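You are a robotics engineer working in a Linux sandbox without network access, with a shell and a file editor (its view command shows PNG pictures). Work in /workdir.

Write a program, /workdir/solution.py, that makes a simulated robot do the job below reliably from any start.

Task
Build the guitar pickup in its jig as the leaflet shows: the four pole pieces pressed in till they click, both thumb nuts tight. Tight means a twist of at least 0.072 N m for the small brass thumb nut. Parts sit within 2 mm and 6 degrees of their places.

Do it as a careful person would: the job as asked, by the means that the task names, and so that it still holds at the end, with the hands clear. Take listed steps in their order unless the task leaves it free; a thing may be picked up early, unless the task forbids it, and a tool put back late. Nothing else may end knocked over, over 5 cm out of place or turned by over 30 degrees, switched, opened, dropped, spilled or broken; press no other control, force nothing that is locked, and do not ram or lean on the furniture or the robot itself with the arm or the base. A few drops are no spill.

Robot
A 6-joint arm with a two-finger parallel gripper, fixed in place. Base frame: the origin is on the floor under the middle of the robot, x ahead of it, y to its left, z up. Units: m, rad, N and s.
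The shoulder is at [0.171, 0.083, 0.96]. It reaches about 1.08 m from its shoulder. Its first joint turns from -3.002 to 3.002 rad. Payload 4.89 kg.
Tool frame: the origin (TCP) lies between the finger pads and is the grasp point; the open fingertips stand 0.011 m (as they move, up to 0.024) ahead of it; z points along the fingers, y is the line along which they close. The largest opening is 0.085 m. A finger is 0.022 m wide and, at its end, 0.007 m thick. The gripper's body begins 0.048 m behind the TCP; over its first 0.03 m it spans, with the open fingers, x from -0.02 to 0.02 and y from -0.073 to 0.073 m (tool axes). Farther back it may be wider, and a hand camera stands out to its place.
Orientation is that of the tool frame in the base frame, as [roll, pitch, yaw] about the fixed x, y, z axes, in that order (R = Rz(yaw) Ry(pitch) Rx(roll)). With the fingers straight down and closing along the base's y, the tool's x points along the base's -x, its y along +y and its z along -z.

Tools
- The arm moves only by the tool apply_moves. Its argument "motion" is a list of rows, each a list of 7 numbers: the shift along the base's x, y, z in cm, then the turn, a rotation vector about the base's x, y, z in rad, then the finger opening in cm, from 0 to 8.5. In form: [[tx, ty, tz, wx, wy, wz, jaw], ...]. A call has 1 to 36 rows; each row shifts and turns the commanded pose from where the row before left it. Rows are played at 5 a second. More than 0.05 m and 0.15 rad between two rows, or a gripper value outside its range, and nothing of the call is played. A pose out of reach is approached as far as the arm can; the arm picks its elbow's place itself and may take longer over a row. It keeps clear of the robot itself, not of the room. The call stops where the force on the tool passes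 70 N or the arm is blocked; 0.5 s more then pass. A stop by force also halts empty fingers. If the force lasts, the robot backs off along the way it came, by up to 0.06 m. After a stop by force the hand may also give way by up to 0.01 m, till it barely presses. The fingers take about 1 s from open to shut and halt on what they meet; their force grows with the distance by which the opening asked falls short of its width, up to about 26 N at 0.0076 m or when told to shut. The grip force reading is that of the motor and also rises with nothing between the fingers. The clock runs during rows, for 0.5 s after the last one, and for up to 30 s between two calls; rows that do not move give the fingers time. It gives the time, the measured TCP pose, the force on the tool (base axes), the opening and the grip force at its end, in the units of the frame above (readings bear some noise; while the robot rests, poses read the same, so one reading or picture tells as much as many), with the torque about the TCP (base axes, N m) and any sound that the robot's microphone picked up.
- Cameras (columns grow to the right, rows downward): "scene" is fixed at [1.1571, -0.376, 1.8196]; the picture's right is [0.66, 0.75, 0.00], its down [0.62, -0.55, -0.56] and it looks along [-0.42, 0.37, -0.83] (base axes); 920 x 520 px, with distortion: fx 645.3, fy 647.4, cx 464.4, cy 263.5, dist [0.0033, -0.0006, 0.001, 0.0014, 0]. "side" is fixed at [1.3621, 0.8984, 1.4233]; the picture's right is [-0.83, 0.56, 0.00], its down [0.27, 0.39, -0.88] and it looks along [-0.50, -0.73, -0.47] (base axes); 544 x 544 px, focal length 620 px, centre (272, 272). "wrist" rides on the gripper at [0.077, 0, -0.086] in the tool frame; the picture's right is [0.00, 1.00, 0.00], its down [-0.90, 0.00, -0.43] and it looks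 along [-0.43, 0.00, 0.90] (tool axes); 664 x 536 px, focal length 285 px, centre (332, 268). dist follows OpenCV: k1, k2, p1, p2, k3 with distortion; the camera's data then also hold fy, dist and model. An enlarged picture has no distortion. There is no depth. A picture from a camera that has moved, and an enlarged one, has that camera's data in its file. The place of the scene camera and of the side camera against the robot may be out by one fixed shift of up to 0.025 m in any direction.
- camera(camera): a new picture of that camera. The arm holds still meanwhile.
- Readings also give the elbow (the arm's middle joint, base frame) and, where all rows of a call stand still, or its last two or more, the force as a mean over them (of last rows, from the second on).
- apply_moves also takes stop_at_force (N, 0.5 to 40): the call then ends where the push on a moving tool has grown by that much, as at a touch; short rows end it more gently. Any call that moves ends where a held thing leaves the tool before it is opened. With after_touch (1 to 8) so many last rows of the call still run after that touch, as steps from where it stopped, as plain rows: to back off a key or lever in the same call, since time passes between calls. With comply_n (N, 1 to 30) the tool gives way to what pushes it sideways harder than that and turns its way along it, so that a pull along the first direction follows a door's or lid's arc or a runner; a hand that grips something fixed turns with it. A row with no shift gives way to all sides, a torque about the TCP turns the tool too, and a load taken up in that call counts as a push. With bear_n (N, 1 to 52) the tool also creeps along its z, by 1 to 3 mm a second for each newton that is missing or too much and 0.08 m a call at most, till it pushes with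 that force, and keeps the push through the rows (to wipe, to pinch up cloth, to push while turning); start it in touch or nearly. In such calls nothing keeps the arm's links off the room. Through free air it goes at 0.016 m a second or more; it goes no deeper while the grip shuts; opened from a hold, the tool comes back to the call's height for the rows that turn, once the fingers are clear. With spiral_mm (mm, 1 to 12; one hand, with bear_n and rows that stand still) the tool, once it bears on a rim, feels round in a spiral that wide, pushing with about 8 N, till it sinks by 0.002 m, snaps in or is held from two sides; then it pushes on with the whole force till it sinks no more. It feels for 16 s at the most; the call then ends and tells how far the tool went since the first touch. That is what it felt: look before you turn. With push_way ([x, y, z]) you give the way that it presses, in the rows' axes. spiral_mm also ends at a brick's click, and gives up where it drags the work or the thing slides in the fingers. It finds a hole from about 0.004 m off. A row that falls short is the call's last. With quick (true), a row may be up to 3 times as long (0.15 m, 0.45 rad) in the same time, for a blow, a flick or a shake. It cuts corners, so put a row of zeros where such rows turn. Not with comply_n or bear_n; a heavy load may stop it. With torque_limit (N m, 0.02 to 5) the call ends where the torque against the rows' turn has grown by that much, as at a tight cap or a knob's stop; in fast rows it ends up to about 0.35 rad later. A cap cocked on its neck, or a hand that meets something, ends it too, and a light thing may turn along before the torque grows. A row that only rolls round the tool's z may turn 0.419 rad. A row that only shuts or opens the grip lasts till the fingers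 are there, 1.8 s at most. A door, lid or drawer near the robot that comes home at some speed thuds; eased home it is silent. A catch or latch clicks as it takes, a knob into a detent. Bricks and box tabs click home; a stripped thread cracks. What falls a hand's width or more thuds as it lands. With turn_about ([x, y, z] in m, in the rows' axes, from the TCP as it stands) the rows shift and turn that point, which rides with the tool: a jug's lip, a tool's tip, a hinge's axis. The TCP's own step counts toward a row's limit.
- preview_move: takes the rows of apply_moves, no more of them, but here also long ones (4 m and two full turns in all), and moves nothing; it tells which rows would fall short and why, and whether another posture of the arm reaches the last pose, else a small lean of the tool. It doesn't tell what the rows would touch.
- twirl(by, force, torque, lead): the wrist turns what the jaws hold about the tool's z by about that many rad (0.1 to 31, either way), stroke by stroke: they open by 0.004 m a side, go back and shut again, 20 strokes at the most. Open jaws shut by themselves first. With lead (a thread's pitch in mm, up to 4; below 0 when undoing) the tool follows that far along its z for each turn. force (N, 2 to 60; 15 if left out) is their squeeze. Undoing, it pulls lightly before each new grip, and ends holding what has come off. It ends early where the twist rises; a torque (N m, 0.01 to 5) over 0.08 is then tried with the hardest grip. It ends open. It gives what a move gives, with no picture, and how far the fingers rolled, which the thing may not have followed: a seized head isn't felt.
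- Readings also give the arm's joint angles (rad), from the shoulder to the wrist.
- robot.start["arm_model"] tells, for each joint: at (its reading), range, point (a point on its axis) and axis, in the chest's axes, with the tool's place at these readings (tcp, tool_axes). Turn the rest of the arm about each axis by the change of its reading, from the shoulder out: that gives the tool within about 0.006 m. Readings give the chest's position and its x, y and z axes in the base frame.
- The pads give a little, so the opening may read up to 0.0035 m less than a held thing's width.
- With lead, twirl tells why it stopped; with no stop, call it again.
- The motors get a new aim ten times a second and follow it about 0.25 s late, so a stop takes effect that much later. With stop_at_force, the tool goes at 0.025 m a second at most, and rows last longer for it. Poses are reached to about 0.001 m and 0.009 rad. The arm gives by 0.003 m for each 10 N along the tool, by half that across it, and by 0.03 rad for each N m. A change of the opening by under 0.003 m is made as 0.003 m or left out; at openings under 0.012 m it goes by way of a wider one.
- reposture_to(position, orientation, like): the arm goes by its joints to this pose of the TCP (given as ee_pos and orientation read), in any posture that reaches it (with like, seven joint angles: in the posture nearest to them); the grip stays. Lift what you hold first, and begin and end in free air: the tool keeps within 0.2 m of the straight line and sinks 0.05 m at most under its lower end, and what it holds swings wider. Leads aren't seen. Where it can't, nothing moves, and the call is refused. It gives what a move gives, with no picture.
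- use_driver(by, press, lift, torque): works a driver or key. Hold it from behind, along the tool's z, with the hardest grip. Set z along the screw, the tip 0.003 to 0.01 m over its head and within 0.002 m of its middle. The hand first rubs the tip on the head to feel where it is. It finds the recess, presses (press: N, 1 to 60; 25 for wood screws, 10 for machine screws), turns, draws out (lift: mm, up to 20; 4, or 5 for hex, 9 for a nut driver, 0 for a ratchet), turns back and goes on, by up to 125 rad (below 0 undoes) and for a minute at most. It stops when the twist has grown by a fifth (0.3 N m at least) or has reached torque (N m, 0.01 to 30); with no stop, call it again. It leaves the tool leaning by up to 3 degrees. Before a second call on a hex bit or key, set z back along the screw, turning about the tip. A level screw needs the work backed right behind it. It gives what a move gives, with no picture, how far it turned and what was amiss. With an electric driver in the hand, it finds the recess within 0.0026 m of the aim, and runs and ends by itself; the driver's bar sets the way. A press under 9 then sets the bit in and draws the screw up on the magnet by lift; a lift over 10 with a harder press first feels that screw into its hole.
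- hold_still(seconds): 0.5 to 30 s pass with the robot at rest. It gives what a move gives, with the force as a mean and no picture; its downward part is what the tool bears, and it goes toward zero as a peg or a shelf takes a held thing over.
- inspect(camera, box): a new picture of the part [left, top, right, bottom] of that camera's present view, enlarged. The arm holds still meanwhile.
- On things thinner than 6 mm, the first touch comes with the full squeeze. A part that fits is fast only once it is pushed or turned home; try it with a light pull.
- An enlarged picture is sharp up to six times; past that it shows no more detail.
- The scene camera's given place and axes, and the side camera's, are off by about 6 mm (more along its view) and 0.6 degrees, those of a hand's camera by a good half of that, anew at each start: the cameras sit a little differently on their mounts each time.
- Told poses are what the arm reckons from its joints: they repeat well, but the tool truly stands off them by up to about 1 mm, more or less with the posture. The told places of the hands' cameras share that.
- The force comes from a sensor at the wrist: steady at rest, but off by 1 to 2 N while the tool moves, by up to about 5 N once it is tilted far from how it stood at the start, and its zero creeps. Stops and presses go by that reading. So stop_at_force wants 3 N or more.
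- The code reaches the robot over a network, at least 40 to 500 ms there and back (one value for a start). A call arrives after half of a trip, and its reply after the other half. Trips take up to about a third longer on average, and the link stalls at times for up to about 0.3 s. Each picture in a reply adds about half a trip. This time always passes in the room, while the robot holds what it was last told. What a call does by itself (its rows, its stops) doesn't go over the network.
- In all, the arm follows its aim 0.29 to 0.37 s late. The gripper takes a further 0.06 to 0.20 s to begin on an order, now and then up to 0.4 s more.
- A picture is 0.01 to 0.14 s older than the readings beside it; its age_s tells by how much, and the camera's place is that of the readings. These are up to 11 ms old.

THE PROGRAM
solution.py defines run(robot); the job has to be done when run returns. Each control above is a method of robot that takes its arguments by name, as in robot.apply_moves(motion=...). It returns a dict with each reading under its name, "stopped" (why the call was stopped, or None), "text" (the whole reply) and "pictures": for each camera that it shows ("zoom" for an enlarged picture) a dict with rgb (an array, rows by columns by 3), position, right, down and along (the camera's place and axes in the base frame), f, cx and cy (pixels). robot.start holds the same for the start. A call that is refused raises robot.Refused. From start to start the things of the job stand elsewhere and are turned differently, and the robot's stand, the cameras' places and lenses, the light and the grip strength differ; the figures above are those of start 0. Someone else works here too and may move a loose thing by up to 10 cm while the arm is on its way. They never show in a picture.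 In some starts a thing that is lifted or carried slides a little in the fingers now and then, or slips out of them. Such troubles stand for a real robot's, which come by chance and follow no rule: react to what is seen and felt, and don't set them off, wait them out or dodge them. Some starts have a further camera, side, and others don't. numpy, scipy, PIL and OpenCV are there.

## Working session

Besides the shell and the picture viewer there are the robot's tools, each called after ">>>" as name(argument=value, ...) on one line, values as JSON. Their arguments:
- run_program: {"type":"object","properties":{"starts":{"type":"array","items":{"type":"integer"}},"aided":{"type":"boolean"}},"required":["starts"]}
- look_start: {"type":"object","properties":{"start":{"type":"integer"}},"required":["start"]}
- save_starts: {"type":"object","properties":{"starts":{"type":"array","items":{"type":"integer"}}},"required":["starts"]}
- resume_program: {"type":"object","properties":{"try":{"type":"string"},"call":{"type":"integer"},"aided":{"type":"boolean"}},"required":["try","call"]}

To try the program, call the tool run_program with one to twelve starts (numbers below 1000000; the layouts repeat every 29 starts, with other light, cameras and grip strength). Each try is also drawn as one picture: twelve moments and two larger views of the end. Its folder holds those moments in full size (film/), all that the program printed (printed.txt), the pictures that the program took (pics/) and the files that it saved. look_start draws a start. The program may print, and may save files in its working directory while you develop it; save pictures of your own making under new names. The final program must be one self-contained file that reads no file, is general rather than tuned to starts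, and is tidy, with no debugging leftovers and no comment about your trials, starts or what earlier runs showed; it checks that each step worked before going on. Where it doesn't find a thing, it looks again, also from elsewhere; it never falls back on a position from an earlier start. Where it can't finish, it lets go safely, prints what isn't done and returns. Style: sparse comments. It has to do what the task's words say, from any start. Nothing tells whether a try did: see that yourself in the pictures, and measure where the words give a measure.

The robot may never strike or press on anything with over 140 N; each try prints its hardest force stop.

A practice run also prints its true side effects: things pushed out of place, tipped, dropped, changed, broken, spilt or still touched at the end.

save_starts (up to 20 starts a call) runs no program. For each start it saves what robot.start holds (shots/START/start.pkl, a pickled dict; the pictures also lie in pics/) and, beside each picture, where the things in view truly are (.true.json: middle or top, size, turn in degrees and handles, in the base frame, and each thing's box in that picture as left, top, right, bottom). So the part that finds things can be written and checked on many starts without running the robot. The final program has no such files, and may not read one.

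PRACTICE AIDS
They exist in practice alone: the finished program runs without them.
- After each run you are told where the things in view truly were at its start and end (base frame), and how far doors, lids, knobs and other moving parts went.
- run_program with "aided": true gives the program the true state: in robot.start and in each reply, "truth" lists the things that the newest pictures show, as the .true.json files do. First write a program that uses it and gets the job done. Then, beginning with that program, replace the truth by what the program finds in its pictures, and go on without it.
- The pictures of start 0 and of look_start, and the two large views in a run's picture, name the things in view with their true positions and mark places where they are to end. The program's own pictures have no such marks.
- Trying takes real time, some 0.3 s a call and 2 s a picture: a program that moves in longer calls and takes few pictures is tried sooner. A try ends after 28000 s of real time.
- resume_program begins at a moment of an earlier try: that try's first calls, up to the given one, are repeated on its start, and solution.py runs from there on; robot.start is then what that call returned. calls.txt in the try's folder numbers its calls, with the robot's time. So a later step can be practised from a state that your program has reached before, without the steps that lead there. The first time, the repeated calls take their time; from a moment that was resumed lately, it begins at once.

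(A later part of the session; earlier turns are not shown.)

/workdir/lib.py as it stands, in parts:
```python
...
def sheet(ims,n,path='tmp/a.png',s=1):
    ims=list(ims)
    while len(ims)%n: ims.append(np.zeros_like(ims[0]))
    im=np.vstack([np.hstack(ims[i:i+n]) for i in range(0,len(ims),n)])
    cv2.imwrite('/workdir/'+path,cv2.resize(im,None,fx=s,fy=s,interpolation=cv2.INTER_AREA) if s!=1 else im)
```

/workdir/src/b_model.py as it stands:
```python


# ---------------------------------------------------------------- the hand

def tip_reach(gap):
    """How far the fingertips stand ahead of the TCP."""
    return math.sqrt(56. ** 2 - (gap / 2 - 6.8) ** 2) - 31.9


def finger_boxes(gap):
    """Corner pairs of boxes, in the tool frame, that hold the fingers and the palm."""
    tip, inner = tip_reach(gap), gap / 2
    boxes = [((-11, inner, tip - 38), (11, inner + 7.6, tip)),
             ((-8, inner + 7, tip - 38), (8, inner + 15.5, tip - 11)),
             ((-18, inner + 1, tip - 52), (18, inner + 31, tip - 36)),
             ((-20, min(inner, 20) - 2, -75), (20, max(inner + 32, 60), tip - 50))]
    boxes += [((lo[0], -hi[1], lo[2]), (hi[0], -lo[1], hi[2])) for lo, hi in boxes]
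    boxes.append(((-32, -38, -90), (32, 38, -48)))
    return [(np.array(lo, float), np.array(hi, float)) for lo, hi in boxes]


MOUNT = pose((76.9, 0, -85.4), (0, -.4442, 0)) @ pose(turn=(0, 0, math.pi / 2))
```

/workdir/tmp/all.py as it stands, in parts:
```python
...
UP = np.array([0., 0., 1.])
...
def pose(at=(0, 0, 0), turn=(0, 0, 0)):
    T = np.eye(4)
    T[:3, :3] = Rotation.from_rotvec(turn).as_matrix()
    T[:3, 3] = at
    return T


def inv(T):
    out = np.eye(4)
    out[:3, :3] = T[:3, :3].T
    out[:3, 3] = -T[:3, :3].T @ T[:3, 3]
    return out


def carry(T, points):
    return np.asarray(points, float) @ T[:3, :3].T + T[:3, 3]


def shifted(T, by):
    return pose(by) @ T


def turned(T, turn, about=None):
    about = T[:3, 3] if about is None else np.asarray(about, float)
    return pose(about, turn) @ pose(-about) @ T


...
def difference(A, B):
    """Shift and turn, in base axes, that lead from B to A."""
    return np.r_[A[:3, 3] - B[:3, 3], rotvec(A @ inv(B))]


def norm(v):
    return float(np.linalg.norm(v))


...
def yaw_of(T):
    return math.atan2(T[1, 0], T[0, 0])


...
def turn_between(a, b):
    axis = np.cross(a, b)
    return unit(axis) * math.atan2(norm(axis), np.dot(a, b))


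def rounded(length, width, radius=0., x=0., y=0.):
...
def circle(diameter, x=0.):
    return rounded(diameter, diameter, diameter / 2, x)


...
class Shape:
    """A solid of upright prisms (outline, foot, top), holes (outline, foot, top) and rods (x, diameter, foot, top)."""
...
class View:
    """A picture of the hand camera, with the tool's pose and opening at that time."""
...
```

```bash
cd /workdir && cat meas.py meas3.py cal3.py && cat solution.py
```

```text
from lib import *
import sys
L=pickle.load(open('runs/007_start1/log.pkl','rb'))
mount=MOUNT@pose((-1.15,-1.29,2.0),np.array([-.15,2.4,-4.3])/1000)
def U(l,w,t,arm,s): # bracket outline
    p=np.array([(l/2+t-arm,-w/2-t),(l/2+t,-w/2-t),(l/2+t,w/2+t),(l/2+t-arm,w/2+t),(l/2+t-arm,w/2),(l/2,w/2),(l/2,-w/2),(l/2+t-arm,-w/2)])
    return p*s
M={
'base':(dict(l=116,w=30,r=3,h=4.5,p=14,d=6.2,s=49,sd=4),lambda q:Shape([(rounded(q['l'],q['w'],q['r']),0,q['h'])],[(circle(q['d'],k*q['p']),0,q['h']) for k in(-1.5,-.5,.5,1.5)],[(k*q['s'],q['sd'],q['h'],30) for k in(-1,1)],1),pose((731,53,870),(0,0,np.radians(77)))),
'coil':(dict(l=69,w=22,h=11,sl=54,sw=7.5),lambda q:Shape([(rounded(q['l'],q['w'],q['w']/2),0,q['h'])],[(rounded(q['sl'],q['sw'],q['sw']/2),0,q['h'])],(),1),pose((801,-74,860),(0,0,np.radians(-54)))),
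'fibre':(dict(l=69,w=22,r=6,h=3,p=14,d=7),lambda q:Shape([(rounded(q['l'],q['w'],q['r']),0,q['h'])],[(circle(q['d'],k*q['p']),0,q['h']) for k in(-1.5,-.5,.5,1.5)],(),1),pose((906,-8,865),(0,0,np.radians(-27)))@pose(turn=(-.45,0,0))),
'cover':(dict(l=80,w=30,r=6,h=21.5,p=14,d=7.2,el=114,ew=16,er=3,eh=13,s=49,sd=5),lambda q:Shape([(rounded(q['l'],q['w'],q['r']),0,q['h']),(rounded(q['el'],q['ew'],q['er']),0,q['eh'])],[(circle(q['d'],k*q['p']),0,q['h']) for k in(-1.5,-.5,.5,1.5)]+[(circle(q['sd'],k*q['s']),0,q['eh']) for k in(-1,1)],(),1),pose((835,80,860),(0,0,np.radians(-93)))),
'ring':(dict(l=124,w=46,r=6,h=5,il=80,iw=31,ir=2,s=49,sd=5),lambda q:Shape([(rounded(q['l'],q['w'],q['r']),0,q['h'])],[(rounded(q['il'],q['iw'],q['ir']),0,q['h'])]+[(circle(q['sd'],k*q['s']),0,q['h']) for k in(-1,1)],(),1),pose((753,-236,868),(0,0,np.radians(-88)))@pose(turn=(-.19,0,0))),
'nut':(dict(d=14,h=14,z=5,hd=4.3),lambda q:Shape([(circle(q['d']),q['z'],q['h'])],[(circle(q['hd']),0,q['h'])],(),1),pose((912,-198,860))),
'jig':(dict(L=156,W=52,H=7,l=117,w=31,t=8,arm=33,h=12),lambda q:Shape([(rounded(q['L'],q['W']),0,q['H'])]+[(U(q['l'],q['w'],q['t'],q['arm'],s),q['H'],q['h']) for s in(1,-1)],(),(),1),pose((850,-85,860),(0,0,np.pi/2))),
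'rack':(dict(L=140,W=24,H=12,p=36,d=6,top=30),lambda q:Shape([(rounded(q['L'],q['W']),0,q['H'])]+[(circle(q['d']-1.5,k*q['p']),q['top']-.1,q['top']) for k in(-1.5,-.5,.5,1.5)],(),[(k*q['p'],q['d'],q['H'],q['top']-1) for k in(-1.5,-.5,.5,1.5)],1),pose((750,-85,860),(0,0,np.pi/2))),
'rest':(dict(L=50,W=36,H=2,s=20,t=7,h=10),lambda q:Shape([(rounded(q['L'],q['W']),0,q['H'])]+[(rounded(q['t'],q['W'],0,k*q['s']),q['H'],q['h']) for k in(-1,1)],(),(),1),pose((825,-250,860),(0,0,np.pi/2))),
}
def dimfit(name,views,q,make,T,flat):
    lee=np.array([20,20,.3,.002,.002,.7]) if flat else FREE
    cands=[fit(make(q),T@pose(turn=(a,b,0)),views,(8,6,5,4,3,2,1.5,1,1),lee) for a in ([0] if flat else [-.4,0,.4,.8]) for b in ([0] if flat else [-.15,0,.15])]
    T=max(cands,key=lambda c:c[1])[0]; T0=T.copy()
    keys=list(q); slides=np.zeros((len(views),2))
    for span in (3,3,2,2,2,1.5,1.5,1,1,1,.7,.7,.5,.5,.5,.5):
        s=make(q); S2=[make({**q,k:q[k]+1e-4}) for k in keys]
        n=6+len(keys)+slides.size; stiff=np.r_[1/lee**2,np.full(len(keys),1.),np.full(slides.size,1/.2**2)]
        H=np.diag(stiff); g=-stiff*np.r_[difference(T,T0),np.zeros(len(keys)),slides.ravel()]
        for i,v in enumerate(views):
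            eye=carry(inv(T),v.eye); p,t=s.contour(eye)
            from scipy.spatial import cKDTree
            D=[]
            for s2 in S2:
                p2,_=s2.contour(eye); d,j=cKDTree(p2).query(p); D.append(np.where(d[:,None]<1e-2,(p2[j]-p)/1e-4,0))
            ok=v.sees(carry(T,p)); p=p[ok];t=t[ok]
            if len(p)<8: continue
            miss,cl,nm,slope=measure_edges(T,v,p,t,span,slides[i]); w=cl/(1+(miss/(span*.3))**2)**2/(span*.6)**2
            J=np.zeros((len(p),n)); J[:,:3]=slope; J[:,3:6]=np.cross(p@T[:3,:3].T,slope)
            for k,d in enumerate(D): J[:,6+k]=((d[ok]@T[:3,:3].T)*slope).sum(1)
            J[:,6+len(keys)+2*i:8+len(keys)+2*i]=nm
            H+=J.T@(J*w[:,None]); g+=J.T@(w*miss)
        x=np.linalg.solve(H,g); T=turned(shifted(T,x[:3]),x[3:6]); slides+=x[6+len(keys):].reshape(-1,2)
        q={k:q[k]+x[6+i] for i,k in enumerate(keys)}
    s=make(q); print(name,{k:round(float(v),2) for k,v in q.items()},T[:3,3],np.degrees([yaw_of(T),tilt_of(T)]),'score',round(fit(s,T,views,leeway=lee)[1],2),slides.ravel())
    return s,T
if __name__=='__main__':
    ims=[]
    for name,(q,make,T) in M.items():
        views=[logview(l,mount) for l in L if l['tag']==name]
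        s,T=dimfit(name,views,q,make,T,name not in('fibre','ring'))
        ims.append(draw(views[1],[(s,T)]))
    sheet(ims,3)
from lib import *
L=pickle.load(open('runs/007_start1/log.pkl','rb'))
mount=MOUNT@pose((-1.15,-1.29,2.0),np.array([-.15,2.4,-4.3])/1000)
V=[logview(l,mount) for l in L if l['tag']=='fingz']
def lines(gap,q):
    tip=tip_reach(gap)+q['tip']; i=gap/2+q['in']; w=q['w']; r=q['r']
    S=[((w,i+q['T'],tip-q['len']+1),(w,i+q['T'],tip-r-1)),((w,i+q['s'],tip-q['len']+1),(w,i+q['s'],tip-r-1)),
       ((w,i+2,tip-q['len']),(w,i+q['T']-.5,tip-q['len'])),((w-q['c'],i+.7,tip-q['c']),(w-q['c'],i+q['T']-.7,tip-q['c']))]
    if gap>20: S+=[((-w,i,tip-q['len']+4),(-w,i,tip-r-1)),((-w+r,i,tip),(w-r,i,tip))]
    P=[];Tn=[]
    for a,b in S:
        a,b=np.array(a),np.array(b); n=12
        for m in (np.array([1,1,1]),np.array([1,-1,1])):
            P.append(np.linspace(a,b,n)*m); Tn.append(np.tile(unit(b-a)*m,(n,1)))
    return np.vstack(P),np.vstack(Tn)
q={'tip':0,'in':0,'w':11,'T':7.5,'s':1.3,'len':37.5,'c':.6,'r':3}
keys=['tip','in','w','T','s','len','c']
if __name__=='__main__':
  for span in (2,1.5,1,1,.7,.5,.4,.3,.3):
    H=np.eye(len(keys))*.1;g=np.zeros(len(keys));out=[]
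    for v in V:
        p,t=lines(v.gap,q); miss,cl,nm,sl=measure_edges(v.tool,v,p,t,span); w=cl/(1+(miss/(span*.4))**2)**2
        J=np.array([(((lines(v.gap,{**q,k:q[k]+1e-3})[0]-p)*1e3@v.tool[:3,:3].T)*sl).sum(1) for k in keys]).T
        H+=J.T@(J*w[:,None]);g+=J.T@(w*miss); out.append((np.median(miss.reshape(-1,12),1),cl.reshape(-1,12).mean(1)))
    x=np.linalg.solve(H,g)
    for k,d in zip(keys,x): q[k]+=d
  print({k:round(float(x),2) for k,x in q.items()})
  for o in out: print(*o)
  ims=[]
  for v in V:
    im=draw(v,[],mask=True)
    for u in v.project(carry(v.tool,lines(v.gap,q)[0])): cv2.circle(im,tuple(np.round(u*16).astype(int)),14,(0,255,0),-1,cv2.LINE_AA,4)
    ims.append(im)
  ims+=[draw(logview(l,mount),[],mask=True) for l in L if l['tag']=='fing'][::3]
  sheet(ims,3,s=.85)
from lib import *
from meas3 import lines
import time
q={'tip': 1.71, 'in': 0.11, 'w': 11.17, 'T': 6.35, 's': 1.3, 'len': 37.49, 'c': 1.36, 'r': 3.0}
class Pads:
    def __init__(s,g): s.c=lines(g,q)
    def contour(s,eye): return s.c
sift=cv2.SIFT_create(1500,contrastThreshold=0.012)
def feats(v):
    k,d=sift.detectAndCompute(cv2.GaussianBlur(cv2.cvtColor(v.rgb,cv2.COLOR_RGB2GRAY),(0,0),.7),v.free)
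    return np.array([p.pt for p in k])-.25,d
def matches(V):
    F=[feats(v) for v in V]; M=[]
    for i,j in itertools.combinations(range(len(V)),2):
        m=[p for p,r in cv2.BFMatcher().knnMatch(F[i][1],F[j][1],k=2) if p.distance<.75*r.distance]
        M.append((i,j,F[i][0][[p.queryIdx for p in m]],F[j][0][[p.trainIdx for p in m]]))
    return M
def gaps(V,M,mount):
    out=[];P=[]
    for i,j,a,b in M:
        A,B=V[i].tool@mount,V[j].tool@mount
        ra=unit(np.c_[(a-V[i].centre)/V[i].f,np.ones(len(a))])@A[:3,:3].T; rb=unit(np.c_[(b-V[j].centre)/V[j].f,np.ones(len(b))])@B[:3,:3].T
        n=np.cross(ra,rb); d=B[:3,3]-A[:3,3]; s=(np.cross(d,rb)*n).sum(1)/(n*n).sum(1)
        out.append(unit(n)@d/np.maximum(abs(s),100)*250); P.append(A[:3,3]+ra*s[:,None])
    return np.concatenate(out),np.vstack(P)
for s in range(29,37):
    L=pickle.load(open(f'runs/009_start{s}/log.pkl','rb'))
    v=[logview(l,MOUNT) for l in L if l['tag']=='fingz'][0]; pads=Pads(v.gap); t0=time.time()
    C=[fit(pads,v.tool@pose(o),[v],(3,2,1.5,1,1),np.array([4,4,4,.004,.004,.004]),past_fingers=True) for o in itertools.product((-4,0,4),(-4,0,4),(0,))]
    T=max(C,key=lambda c:c[1])[0]
    T,sc,_=fit(pads,T,[v],(1,.7,.5,.4,.4,.4),np.array([4,4,4,.02,.02,.02]),past_fingers=True)
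    mF=inv(T)@v.tool@MOUNT; d=inv(MOUNT)@mF
    print(s,'F',d[:3,3],rotvec(d)*1000,round(sc,2),sum(c[1]>sc*.8 for c in C),round(time.time()-t0,1))
    V=[logview(l,mF) for l in L if l['tag'] in('mid','yaw','high')]; M=matches(V)
    r,P=gaps(V,M,mF); 
    def res(x): return np.r_[gaps(V,M,MOUNT@pose(x[:3],x[3:]/1000))[0],(x[2]-d[2,3])*3]
    x=np.r_[d[:3,3],rotvec(d)*1000]
    for fs in (.5,.25): x=least_squares(res,x,loss='cauchy',f_scale=fs).x
    r2,P2=gaps(V,M,MOUNT@pose(x[:3],x[3:]/1000))
    def tz(r,P):
        z=P[(abs(r)<.7)&(abs(P[:,2]-860)<2.5),2]; return round(np.median(z),2),len(z)
    print('   S',x[:3],x[3:],len(r),np.median(abs(r)).round(2),np.median(abs(r2)).round(2),tz(r,P),tz(r2,P2))
import sys; sys.path.insert(0,'/workdir')
from dev import *
def run(robot):
    d=D(robot)
    d.go([0.58,d.p[1]*0.7,1.2],still=0)
    for y in ((-0.17,0,0.17) if d.p[1]<0 else (0.17,0,-0.17)):
        d.go([0.72,y,1.2],tilt=(0,-0.12),still=0); d.pic('high')
    T={(t['name'],tuple(t['centre'])):t for l in d.log for t in l['truth']}
    rack=np.mean([t['centre'] for t in T.values() if 'pole' in t['name']],0)
    jig=rack+[0.1,0,0]
    d.go([0.72,jig[1],1.15],still=0)
    for dy in (-0.2,-0.09,0.02,0.12):
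        d.go([jig[0]-0.02,jig[1]+dy,1.02],still=0); d.pic('mid',[332-221,0,332+221,357])
    d.go([jig[0]-0.02,jig[1],1.02],still=0)
    d.pic('fingz',[332-190,230,332+190,536])
    d.go(d.p,jaw=0,still=5); d.pic('fingz',[332-83,270,332+83,404])
    for yaw in (-1.5,1.5):
        d.go([jig[0]-0.03,jig[1]+0.03*np.sign(yaw),0.98],yaw,jaw=8.5,still=0); d.pic('yaw',[332-221,0,332+221,357])
    d.save()
```

View /workdir/start0/pics/000_scene.png

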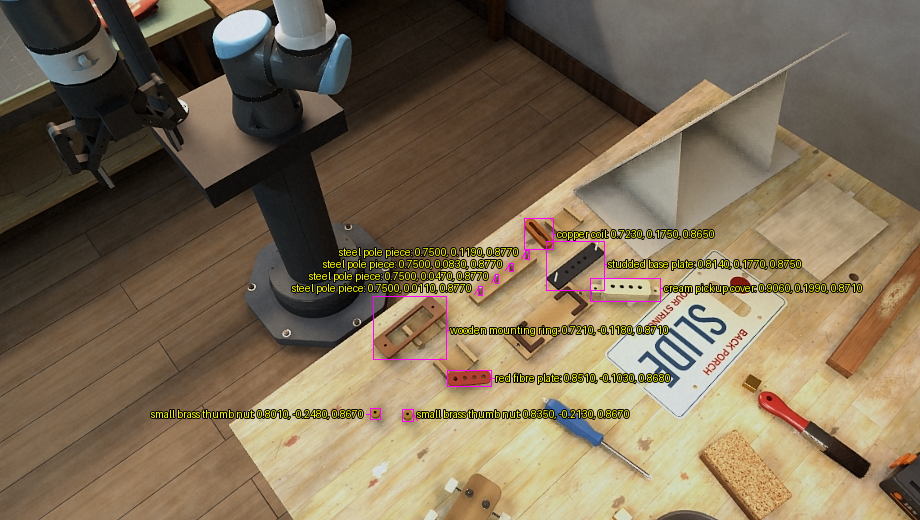

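```bash
cd /workdir && cat > tmp/v.py <<'EOF'
import sys; sys.path.insert(0,'/workdir')
from lib import *
L=pickle.load(open('runs/009_start31/log.pkl','rb'))
print([l['tag'] for l in L])
print(L[3]['truth'])
sheet([l['rgb'][...,::-1] for l in L if l['tag'] in ('high','mid','yaw')],3,s=.75)
EOF
python tmp/v.py; cat tab.py
```

```text
['high', 'high', 'high', 'mid', 'mid', 'mid', 'mid', 'fingz', 'fingz', 'yaw', 'yaw']
[{'name': 'studded base plate', 'centre': [0.597, 0.216, 0.875], 'size': [0.116, 0.03, 0.03], 'yaw': -91.0, 'tilt': 0, 'foot_top_z': [0.86, 0.89]}, {'name': 'copper coil', 'centre': [0.694, 0.231, 0.865], 'size': [0.069, 0.022, 0.011], 'yaw': -92.0, 'tilt': 0, 'foot_top_z': [0.86, 0.871]}, {'name': 'red fibre plate', 'centre': [0.771, 0.002, 0.874], 'size': [0.069, 0.022, 0.003], 'yaw': 92.0, 'tilt': 0, 'foot_top_z': [0.872, 0.876]}, {'name': 'cream pickup cover', 'centre': [0.781, 0.221, 0.871], 'size': [0.114, 0.03, 0.022], 'yaw': -46.0, 'tilt': 0, 'foot_top_z': [0.86, 0.881]}, {'name': 'wooden mounting ring', 'centre': [0.648, -0.117, 0.871], 'size': [0.124, 0.046, 0.005], 'yaw': -88.0, 'tilt': 10, 'foot_top_z': [0.86, 0.882]}, {'name': 'steel pole piece', 'centre': [0.65, 0.119, 0.877], 'size': [0.006, 0.006, 0.026], 'yaw': -90.0, 'tilt': 0, 'foot_top_z': [0.864, 0.89]}, {'name': 'steel pole piece', 'centre': [0.65, 0.083, 0.877], 'size': [0.006, 0.006, 0.026], 'yaw': -90.0, 'tilt': 0, 'foot_top_z': [0.864, 0.89]}, {'name': 'steel pole piece', 'centre': [0.65, 0.047, 0.877], 'size': [0.006, 0.006, 0.026], 'yaw': -90.0, 'tilt': 0, 'foot_top_z': [0.864, 0.89]}, {'name': 'steel pole piece', 'centre': [0.65, 0.011, 0.877], 'size': [0.006, 0.006, 0.026], 'yaw': -90.0, 'tilt': 0, 'foot_top_z': [0.864, 0.89]}, {'name': 'small brass thumb nut', 'centre': [0.698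, 0.048, 0.867], 'size': [0.015, 0.014, 0.014], 'yaw': 166.0, 'tilt': 0, 'foot_top_z': [0.86, 0.874]}, {'name': 'small brass thumb nut', 'centre': [0.789, -0.134, 0.867], 'size': [0.015, 0.014, 0.014], 'yaw': 74.0, 'tilt': 0, 'foot_top_z': [0.86, 0.874]}, {'name': 'outer bass tuning key', 'centre': [0.864, -0.234, 0.896], 'handles': [[0.864, -0.234, 0.896]], 'moves': 'turns', 'axis': [-0.96, -0.27, 0.0], 'pivot': [0.88, -0.229, 0.896], 'now': 0.0, 'shut_open': [0.0, 360.0]}, {'name': 'outer bass string post', 'centre': [0.891, -0.226, 0.923], 'moves': 'turns', 'axis': [0.0, 0.0, -1.0], 'pivot': [0.891, -0.226, 0.918], 'now': 0.0, 'shut_open': [0.0, 360.0]}, {'name': 'outer treble string post', 'centre': [0.916, -0.219, 0.923], 'moves': 'turns', 'axis': [0.0, 0.0, 1.0], 'pivot': [0.916, -0.219, 0.918], 'now': -0.0, 'shut_open': [0.0, 360.0]}, {'name': 'inner bass tuning key', 'centre': [0.877, -0.282, 0.896], 'handles': [[0.877, -0.282, 0.896]], 'moves': 'turns', 'axis': [-0.96, -0.27, 0.0], 'pivot': [0.894, -0.277, 0.896], 'now': 0.0, 'shut_open': [0.0, 360.0]}, {'name': 'inner bass string post', 'centre': [0.905, -0.274, 0.923], 'moves': 'turns', 'axis': [0.0, 0.0, -1.0], 'pivot': [0.905, -0.274, 0.918], 'now': 0.0, 'shut_open': [0.0, 360.0]}]
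import json,pickle,glob,numpy as np
for i in range(13,29):
    d=pickle.load(open(f'shots/{i}/start.pkl','rb'))
    T={}
    for f in sorted(glob.glob(f'shots/{i}/pics/*.true.json')):
        for t in json.load(open(f))['things']:
            T[(t['name'],tuple(t['centre']))]=t
    w=d['pictures']['wrist']
    print('==',i,'ee',d['ee_pos'],len(d['pictures']),w['f'])
    s=''
    for (n,c),t in sorted(T.items()):
        if 'yaw' not in t: print('   ???',t); continue
        s+=f"{n.split()[-1] if 'plate' not in n else n.split()[1]} {c} y{t['yaw']:.0f} t{t['tilt']}; " if 'pole' not in n else (f"P{c[:2]} " if 'P(' not in s else '')
    print('  ',s)
```

View /workdir/tmp/a.png

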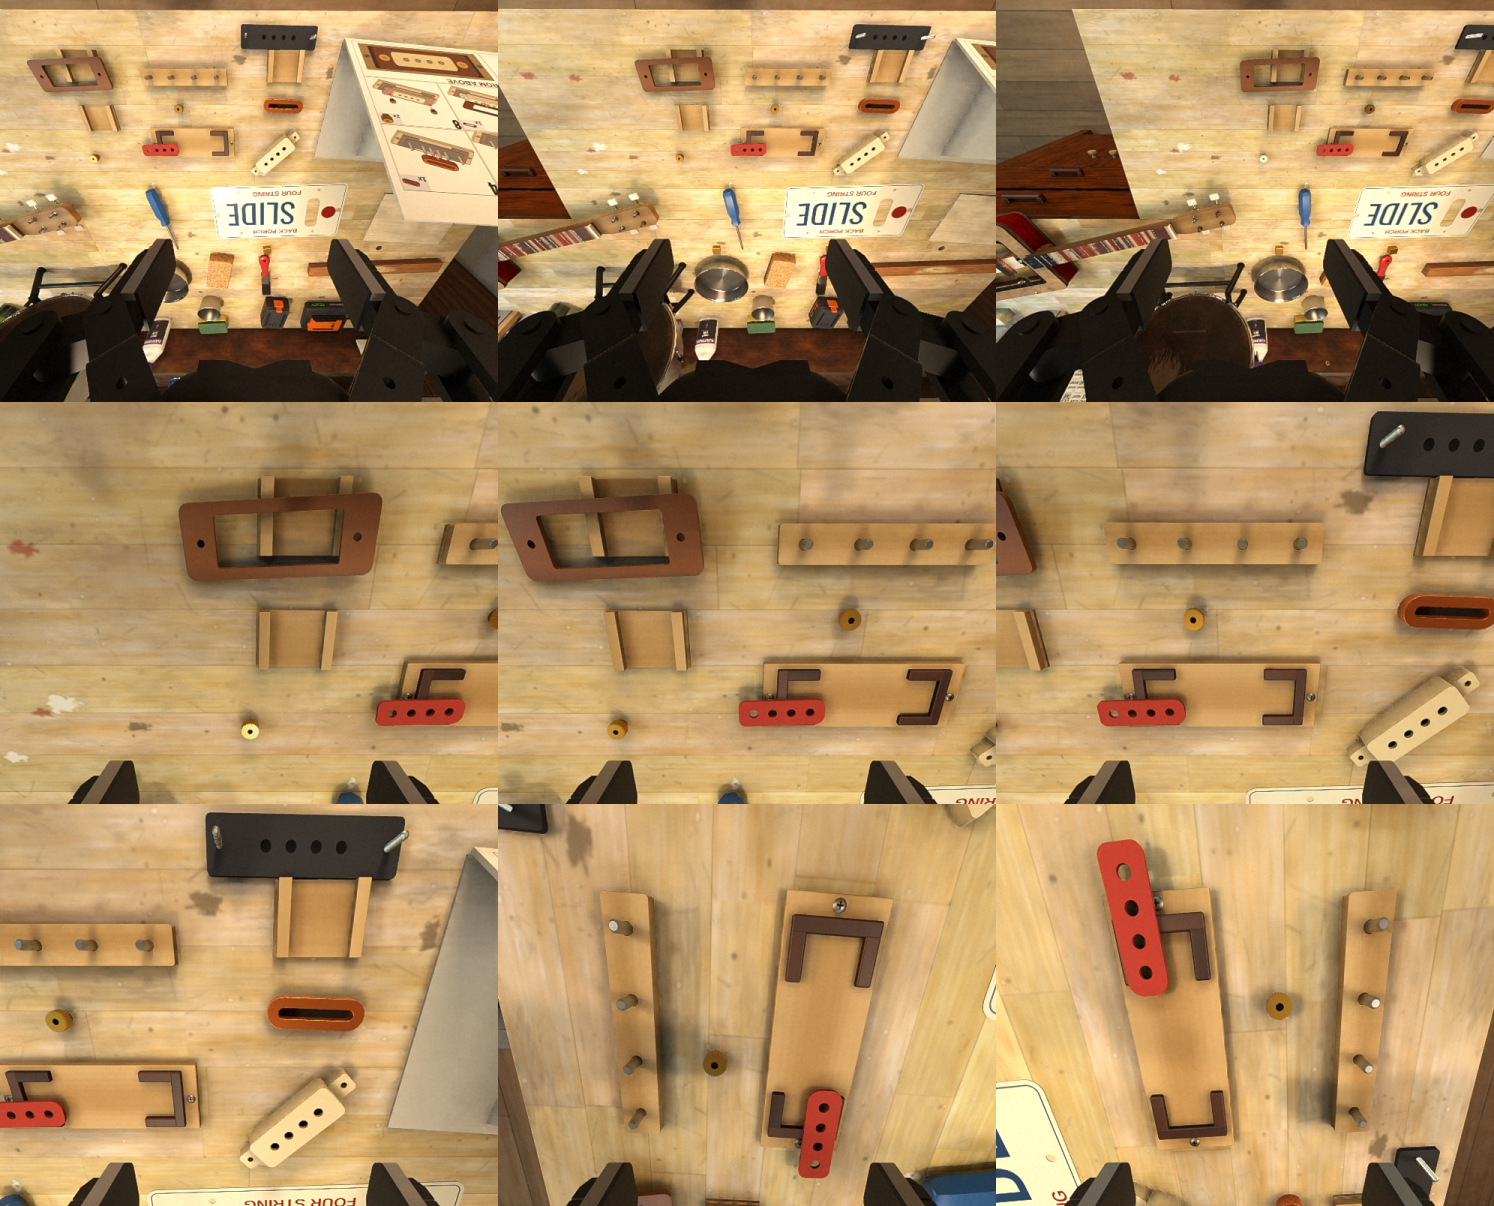

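```bash
cd /workdir && cat > tmp/v.py <<'EOF'
import sys; sys.path.insert(0,'/workdir')
from lib import *
ims=[]
for s in range(29,37):
    L=pickle.load(open(f'runs/009_start{s}/log.pkl','rb'))
    ims+=[L[3]['rgb'][...,::-1],L[6]['rgb'][...,::-1]]
sheet(ims,4,s=.55)
EOF
python tmp/v.py
```

```text
(no output)
```

View /workdir/tmp/a.png

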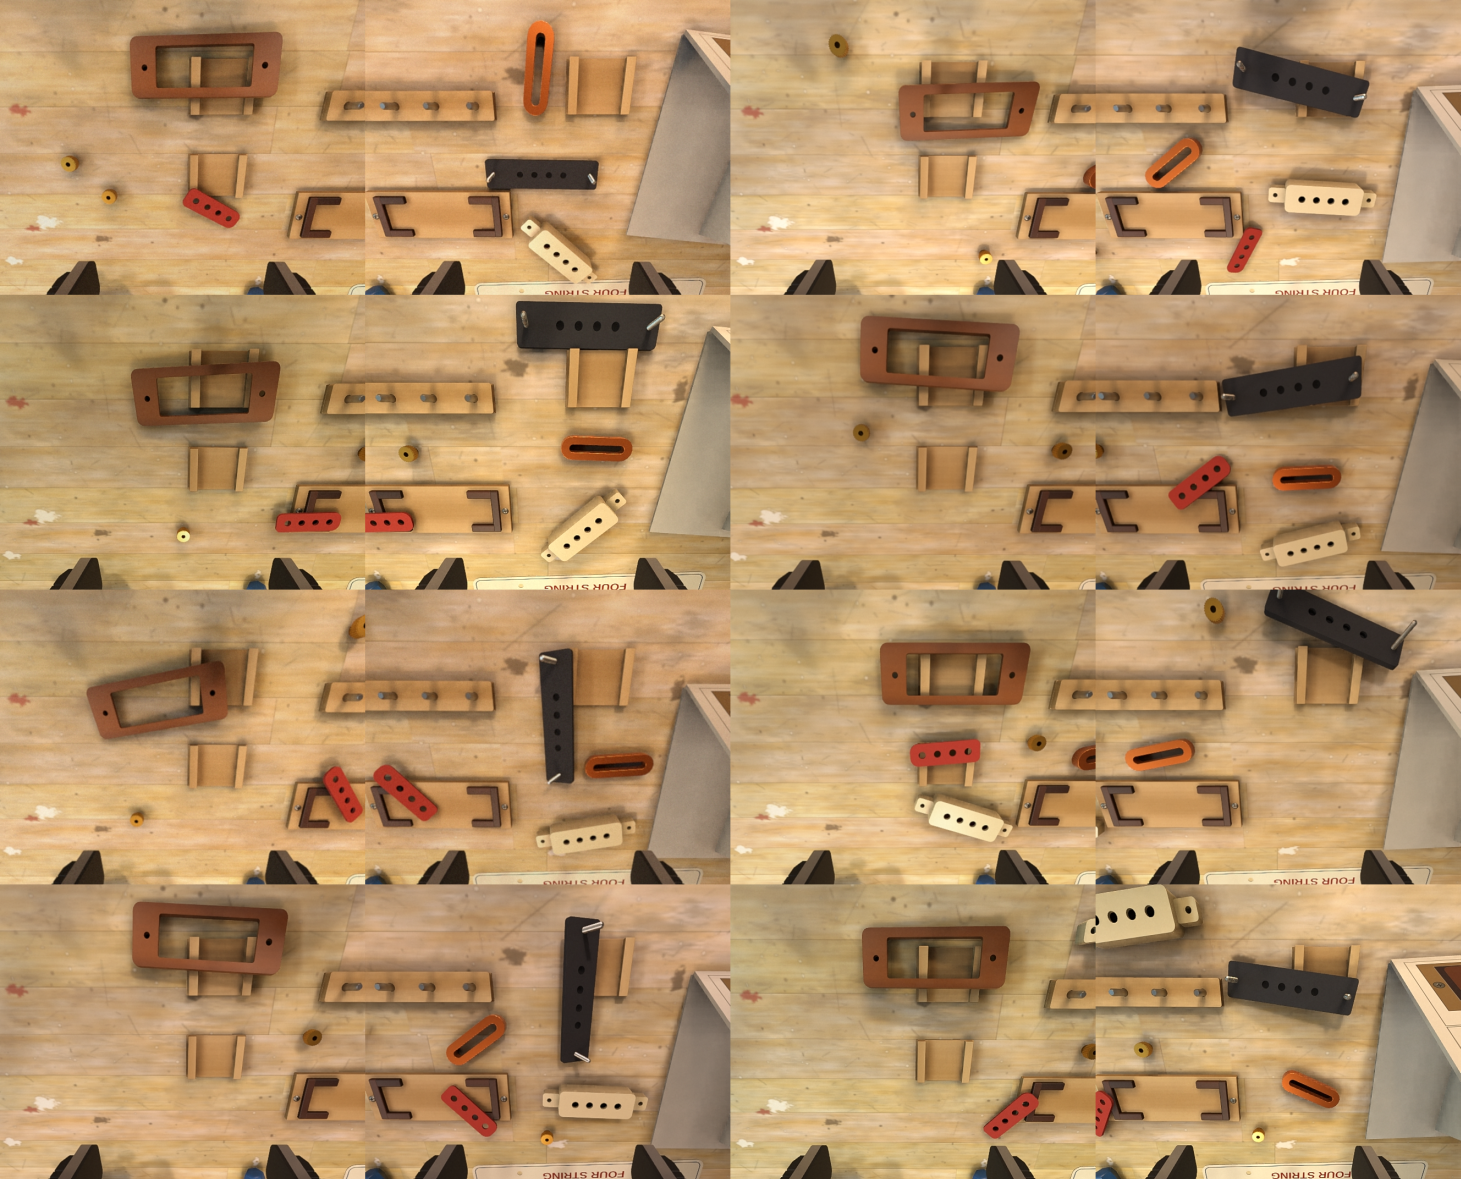

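```bash
cd /workdir && cat >> src/b_model.py <<'EOF'
DOWN = pose(turn=(0, math.pi, 0))


def hand_pose(at, yaw=0., lean=(0, 0, 0)):
    """Fingers down; at yaw 0 the camera is on the robot's side."""
    return pose(at, lean) @ pose(turn=(0, 0, yaw)) @ DOWN


def yaw_and_lean(T):
    lean = turn_between(UP, -T[:3, 2])
    return yaw_of(pose(turn=-lean) @ T @ inv(DOWN)), lean


# ---------------------------------------------------------------- the things

POLE_X, STUD_X, RACK_X = (-22.5, -7.5, 7.5, 22.5), (-50, 50), (-54, -18, 18, 54)


def bores(diameter, places, top):
    return [(circle(diameter, x), 0, top) for x in places]


def bracket(side):
    half = np.array([(34.3, 16), (58.8, 16), (58.8, -16), (34.3, -16)])
    return side * np.vstack([[(34.3, -23.8), (66.6, -23.8), (66.6, 23.8), (34.3, 23.8)], half])


SHAPES = {
    'base': Shape([(rounded(116, 30, 3), 0, 4.9)], bores(6.5, POLE_X, 4.9), [(x, 4, 4.9, 30) for x in STUD_X]),
    'pole': Shape([(circle(4.4), 25.9, 26)], rods=[(0, 6, 0, 25.5)]),
    'coil': Shape([(rounded(68.6, 21.7, 10.85), 0, 11)], [(rounded(53, 7.8, 3.9), 0, 11)]),
    'fibre': Shape([(rounded(69, 22, 5.2), 0, 3)], bores(7.15, POLE_X, 3)),
    'cover': Shape([(rounded(79, 29.6, 5), 0, 21.5), (rounded(114, 16, 3), 0, 12)],
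                   bores(7.35, POLE_X, 21.5) + bores(4.9, STUD_X, 12)),
    'ring': Shape([(rounded(124, 46, 6), 0, 5)], [(rounded(80.6, 31.3, 2), 0, 5)] + bores(5, STUD_X, 5)),
    'nut': Shape([(circle(14.5), 4.7, 13.8)], bores(4.6, [0], 13.8)),
    'jig': Shape([(rounded(155, 55.4), 0, 7.1)] + [(bracket(side), 7.1, 11.8) for side in (1, -1)]),
    'rack': Shape([(rounded(140, 24), 0, 11.8)]),
    'rest': Shape([(rounded(58, 44), 0, 2.8)] + [(rounded(7.8, 44, 0, x), 2.8, 9.9) for x in (-24, 24)]),
}
EOF
cat > src/d_arm.py <<'EOF'


# ---------------------------------------------------------------- the arm

class Trouble(Exception):
    """A step did not work out."""


class Arm:
    """Keeps track of the pose that the robot was told, since its moves are relative to that."""
    OPEN = 85.

    def __init__(self, robot):
        self.robot, self.mount, self.jaw = robot, MOUNT, self.OPEN
        self.read(robot.start)
        self.resync()

    def read(self, reply):
        self.reply = reply
        self.tool = pose(np.array(reply['ee_pos']) * 1000, Rotation.from_euler('xyz', reply['orientation']).as_rotvec())
        self.gap = reply['finger_gap'] * 1000
        self.force = np.array(reply['force'], float)

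    def resync(self):
        self.aim, self.landings = self.tool, 0

    def rows(self, target, step=45.):
        (yaw0, lean0), (yaw1, lean1) = yaw_and_lean(self.aim), yaw_and_lean(target)
        start, way = self.aim[:3, 3], target[:3, 3] - self.aim[:3, 3]
        count = max(1, math.ceil(norm(way) / step), math.ceil((abs(yaw1 - yaw0) + norm(lean1 - lean0)) / .14))
        rows = []
        for share in np.arange(1, count + 1) / count:
            T = hand_pose(start + way * share, yaw0 + (yaw1 - yaw0) * share, lean0 + (lean1 - lean0) * share)
            change, self.aim = difference(T, self.aim), T
            rows.append([*(change[:3] / 10), *change[3:], self.jaw / 10])
        return rows

    def still(self, count=1):
        return [[0., 0., 0., 0., 0., 0., self.jaw / 10]] * count

    def play(self, rows, **options):
        """Plays the rows; tells whether they ran to their end."""
        for k in range(0, len(rows), 36):
            self.read(self.robot.apply_moves(motion=[[float(v) for v in row] for row in rows[k:k + 36]], **options))
            if self.reply['stopped'] or 'out of reach' in self.reply['text']:
                self.resync()
                return False
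        return True

    def go(self, *targets, jaw=None, step=45.):
        """Moves through free air."""
        self.jaw = self.jaw if jaw is None else float(jaw)
        if not self.play([row for target in targets for row in self.rows(target, step)]):
            raise Trouble('the arm did not get through')
        self.landings += 1
        slip = difference(self.tool, self.aim) / min(self.landings + .5, 6)
        self.aim = turned(shifted(self.aim, slip[:3]), slip[3:])

    def feel(self, target, force=4., step=2.5):
        """Moves slowly; tells whether the hand met something on the way."""
        return not self.play(self.rows(target, step), stop_at_force=force)

    def set_jaw(self, jaw):
        self.jaw = float(jaw)
        self.play(self.still())

    def look(self, point, width):
        """An enlarged picture that is about so wide at the point."""
        q = carry(inv(self.tool @ self.mount), point)
        lens = self.robot.start['pictures']['wrist']
        size = np.array(lens['rgb'].shape[1::-1])
        half = size / 2 * np.clip(width * lens['f'] / q[2] / size[0], 1 / 6, 1)
        middle = np.clip(lens['f'] * q[:2] / q[2] + (lens['cx'], lens['cy']), half, size - half)
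        box = [round(float(v)) for v in np.r_[middle - half, middle + half]]
        picture = self.robot.inspect(camera='wrist', box=box)['pictures']['zoom']
        axes = Rotation.from_matrix(np.array([picture[k] for k in ('right', 'down', 'along')]).T)
        told = pose(np.array(picture['position']) * 1000, axes.as_rotvec()) @ inv(MOUNT)
        apart = difference(self.tool, told)
        return View(picture, turned(shifted(told, apart[:3] / 2), apart[3:] * .3), self.gap, self.mount)
EOF
cat >> lib.py <<'EOF'
NAMES={'studded base plate':'base','copper coil':'coil','red fibre plate':'fibre','cream pickup cover':'cover','wooden mounting ring':'ring','steel pole piece':'pole','small brass thumb nut':'nut'}
def pack(v): return dict(rgb=cv2.imencode('.png',v.rgb)[1],f=v.f,cx=v.centre[0]+.5,cy=v.centre[1]+.5,tool=v.tool,gap=v.gap)
def unpack(d,mount=MOUNT): return View({**d,'rgb':cv2.imdecode(d['rgb'],1)},d['tool'],d['gap'],mount)
class Spy:
    """wraps the robot: keeps newest truth"""
    def __init__(s,r): s.r=r; s.start=r.start; s.Refused=r.Refused; s.truth={}; s.last=[]
    def __getattr__(s,n):
        def f(**k):
            o=getattr(s.r,n)(**k)
            if o.get('truth'):
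                s.last=[t for t in o['truth'] if t['name'] in NAMES]
                for t in s.last: s.truth[(t['name'],tuple(t['centre']))]=t
            return o
        return f
EOF
cat > solution.py <<'EOF'
import sys; sys.path.insert(0,'/workdir')
from lib import *
def run(robot):
    robot=Spy(robot); arm=Arm(robot); log=[]
    p=arm.tool[:3,3]; side=1 if p[1]>0 else -1
    arm.go(hand_pose((p[0],p[1],1195)))
    for x,y in ((700,200),(750,0),(700,-200)):
        arm.go(hand_pose((x,y*side,1195))); log.append(('wide',pack(arm.look((780,y*side,860),640))))
    rack=np.mean([t['centre'] for t in robot.truth.values() if 'pole' in t['name']],0)*1000
    jig=np.array([rack[0]+110,rack[1],860])
    for x,dy in ((740,190),(660,60),(750,-70),(670,-200))[::-side]:
        arm.go(hand_pose((x,jig[1]+dy,1195))); log.append(('tile',pack(arm.look(jig+(-35,dy*.9,0),440))))
    mid=jig+(-55,0,0)
    arm.go(hand_pose((740,jig[1],1160)))
    for yaw,h in ((0,150),(1.5,130),(-1.5,130)):
        arm.go(hand_pose(mid+(20,0,h),yaw)); log.append(('cal',pack(arm.look(mid-35*np.array([np.cos(yaw),np.sin(yaw),0])*.3,330))))
    touch=[]
    for at in (np.array([rack[0],rack[1]+18,890]),):
        arm.go(hand_pose(at+(0,0,80)),jaw=0); arm.set_jaw(0)
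        for k in range(2):
            arm.go(hand_pose(at+(0,0,24+10))); hit=arm.feel(hand_pose(at+(0,0,24-5))); touch.append((hit,arm.tool[:3,3].copy(),arm.force,arm.gap))
        arm.go(hand_pose(at+(0,0,80)))
    pickle.dump(dict(log=log,truth=list(robot.truth.values()),touch=touch),open('log.pkl','wb'))
EOF
python -c "import lib"
```

```text
(no output)
```

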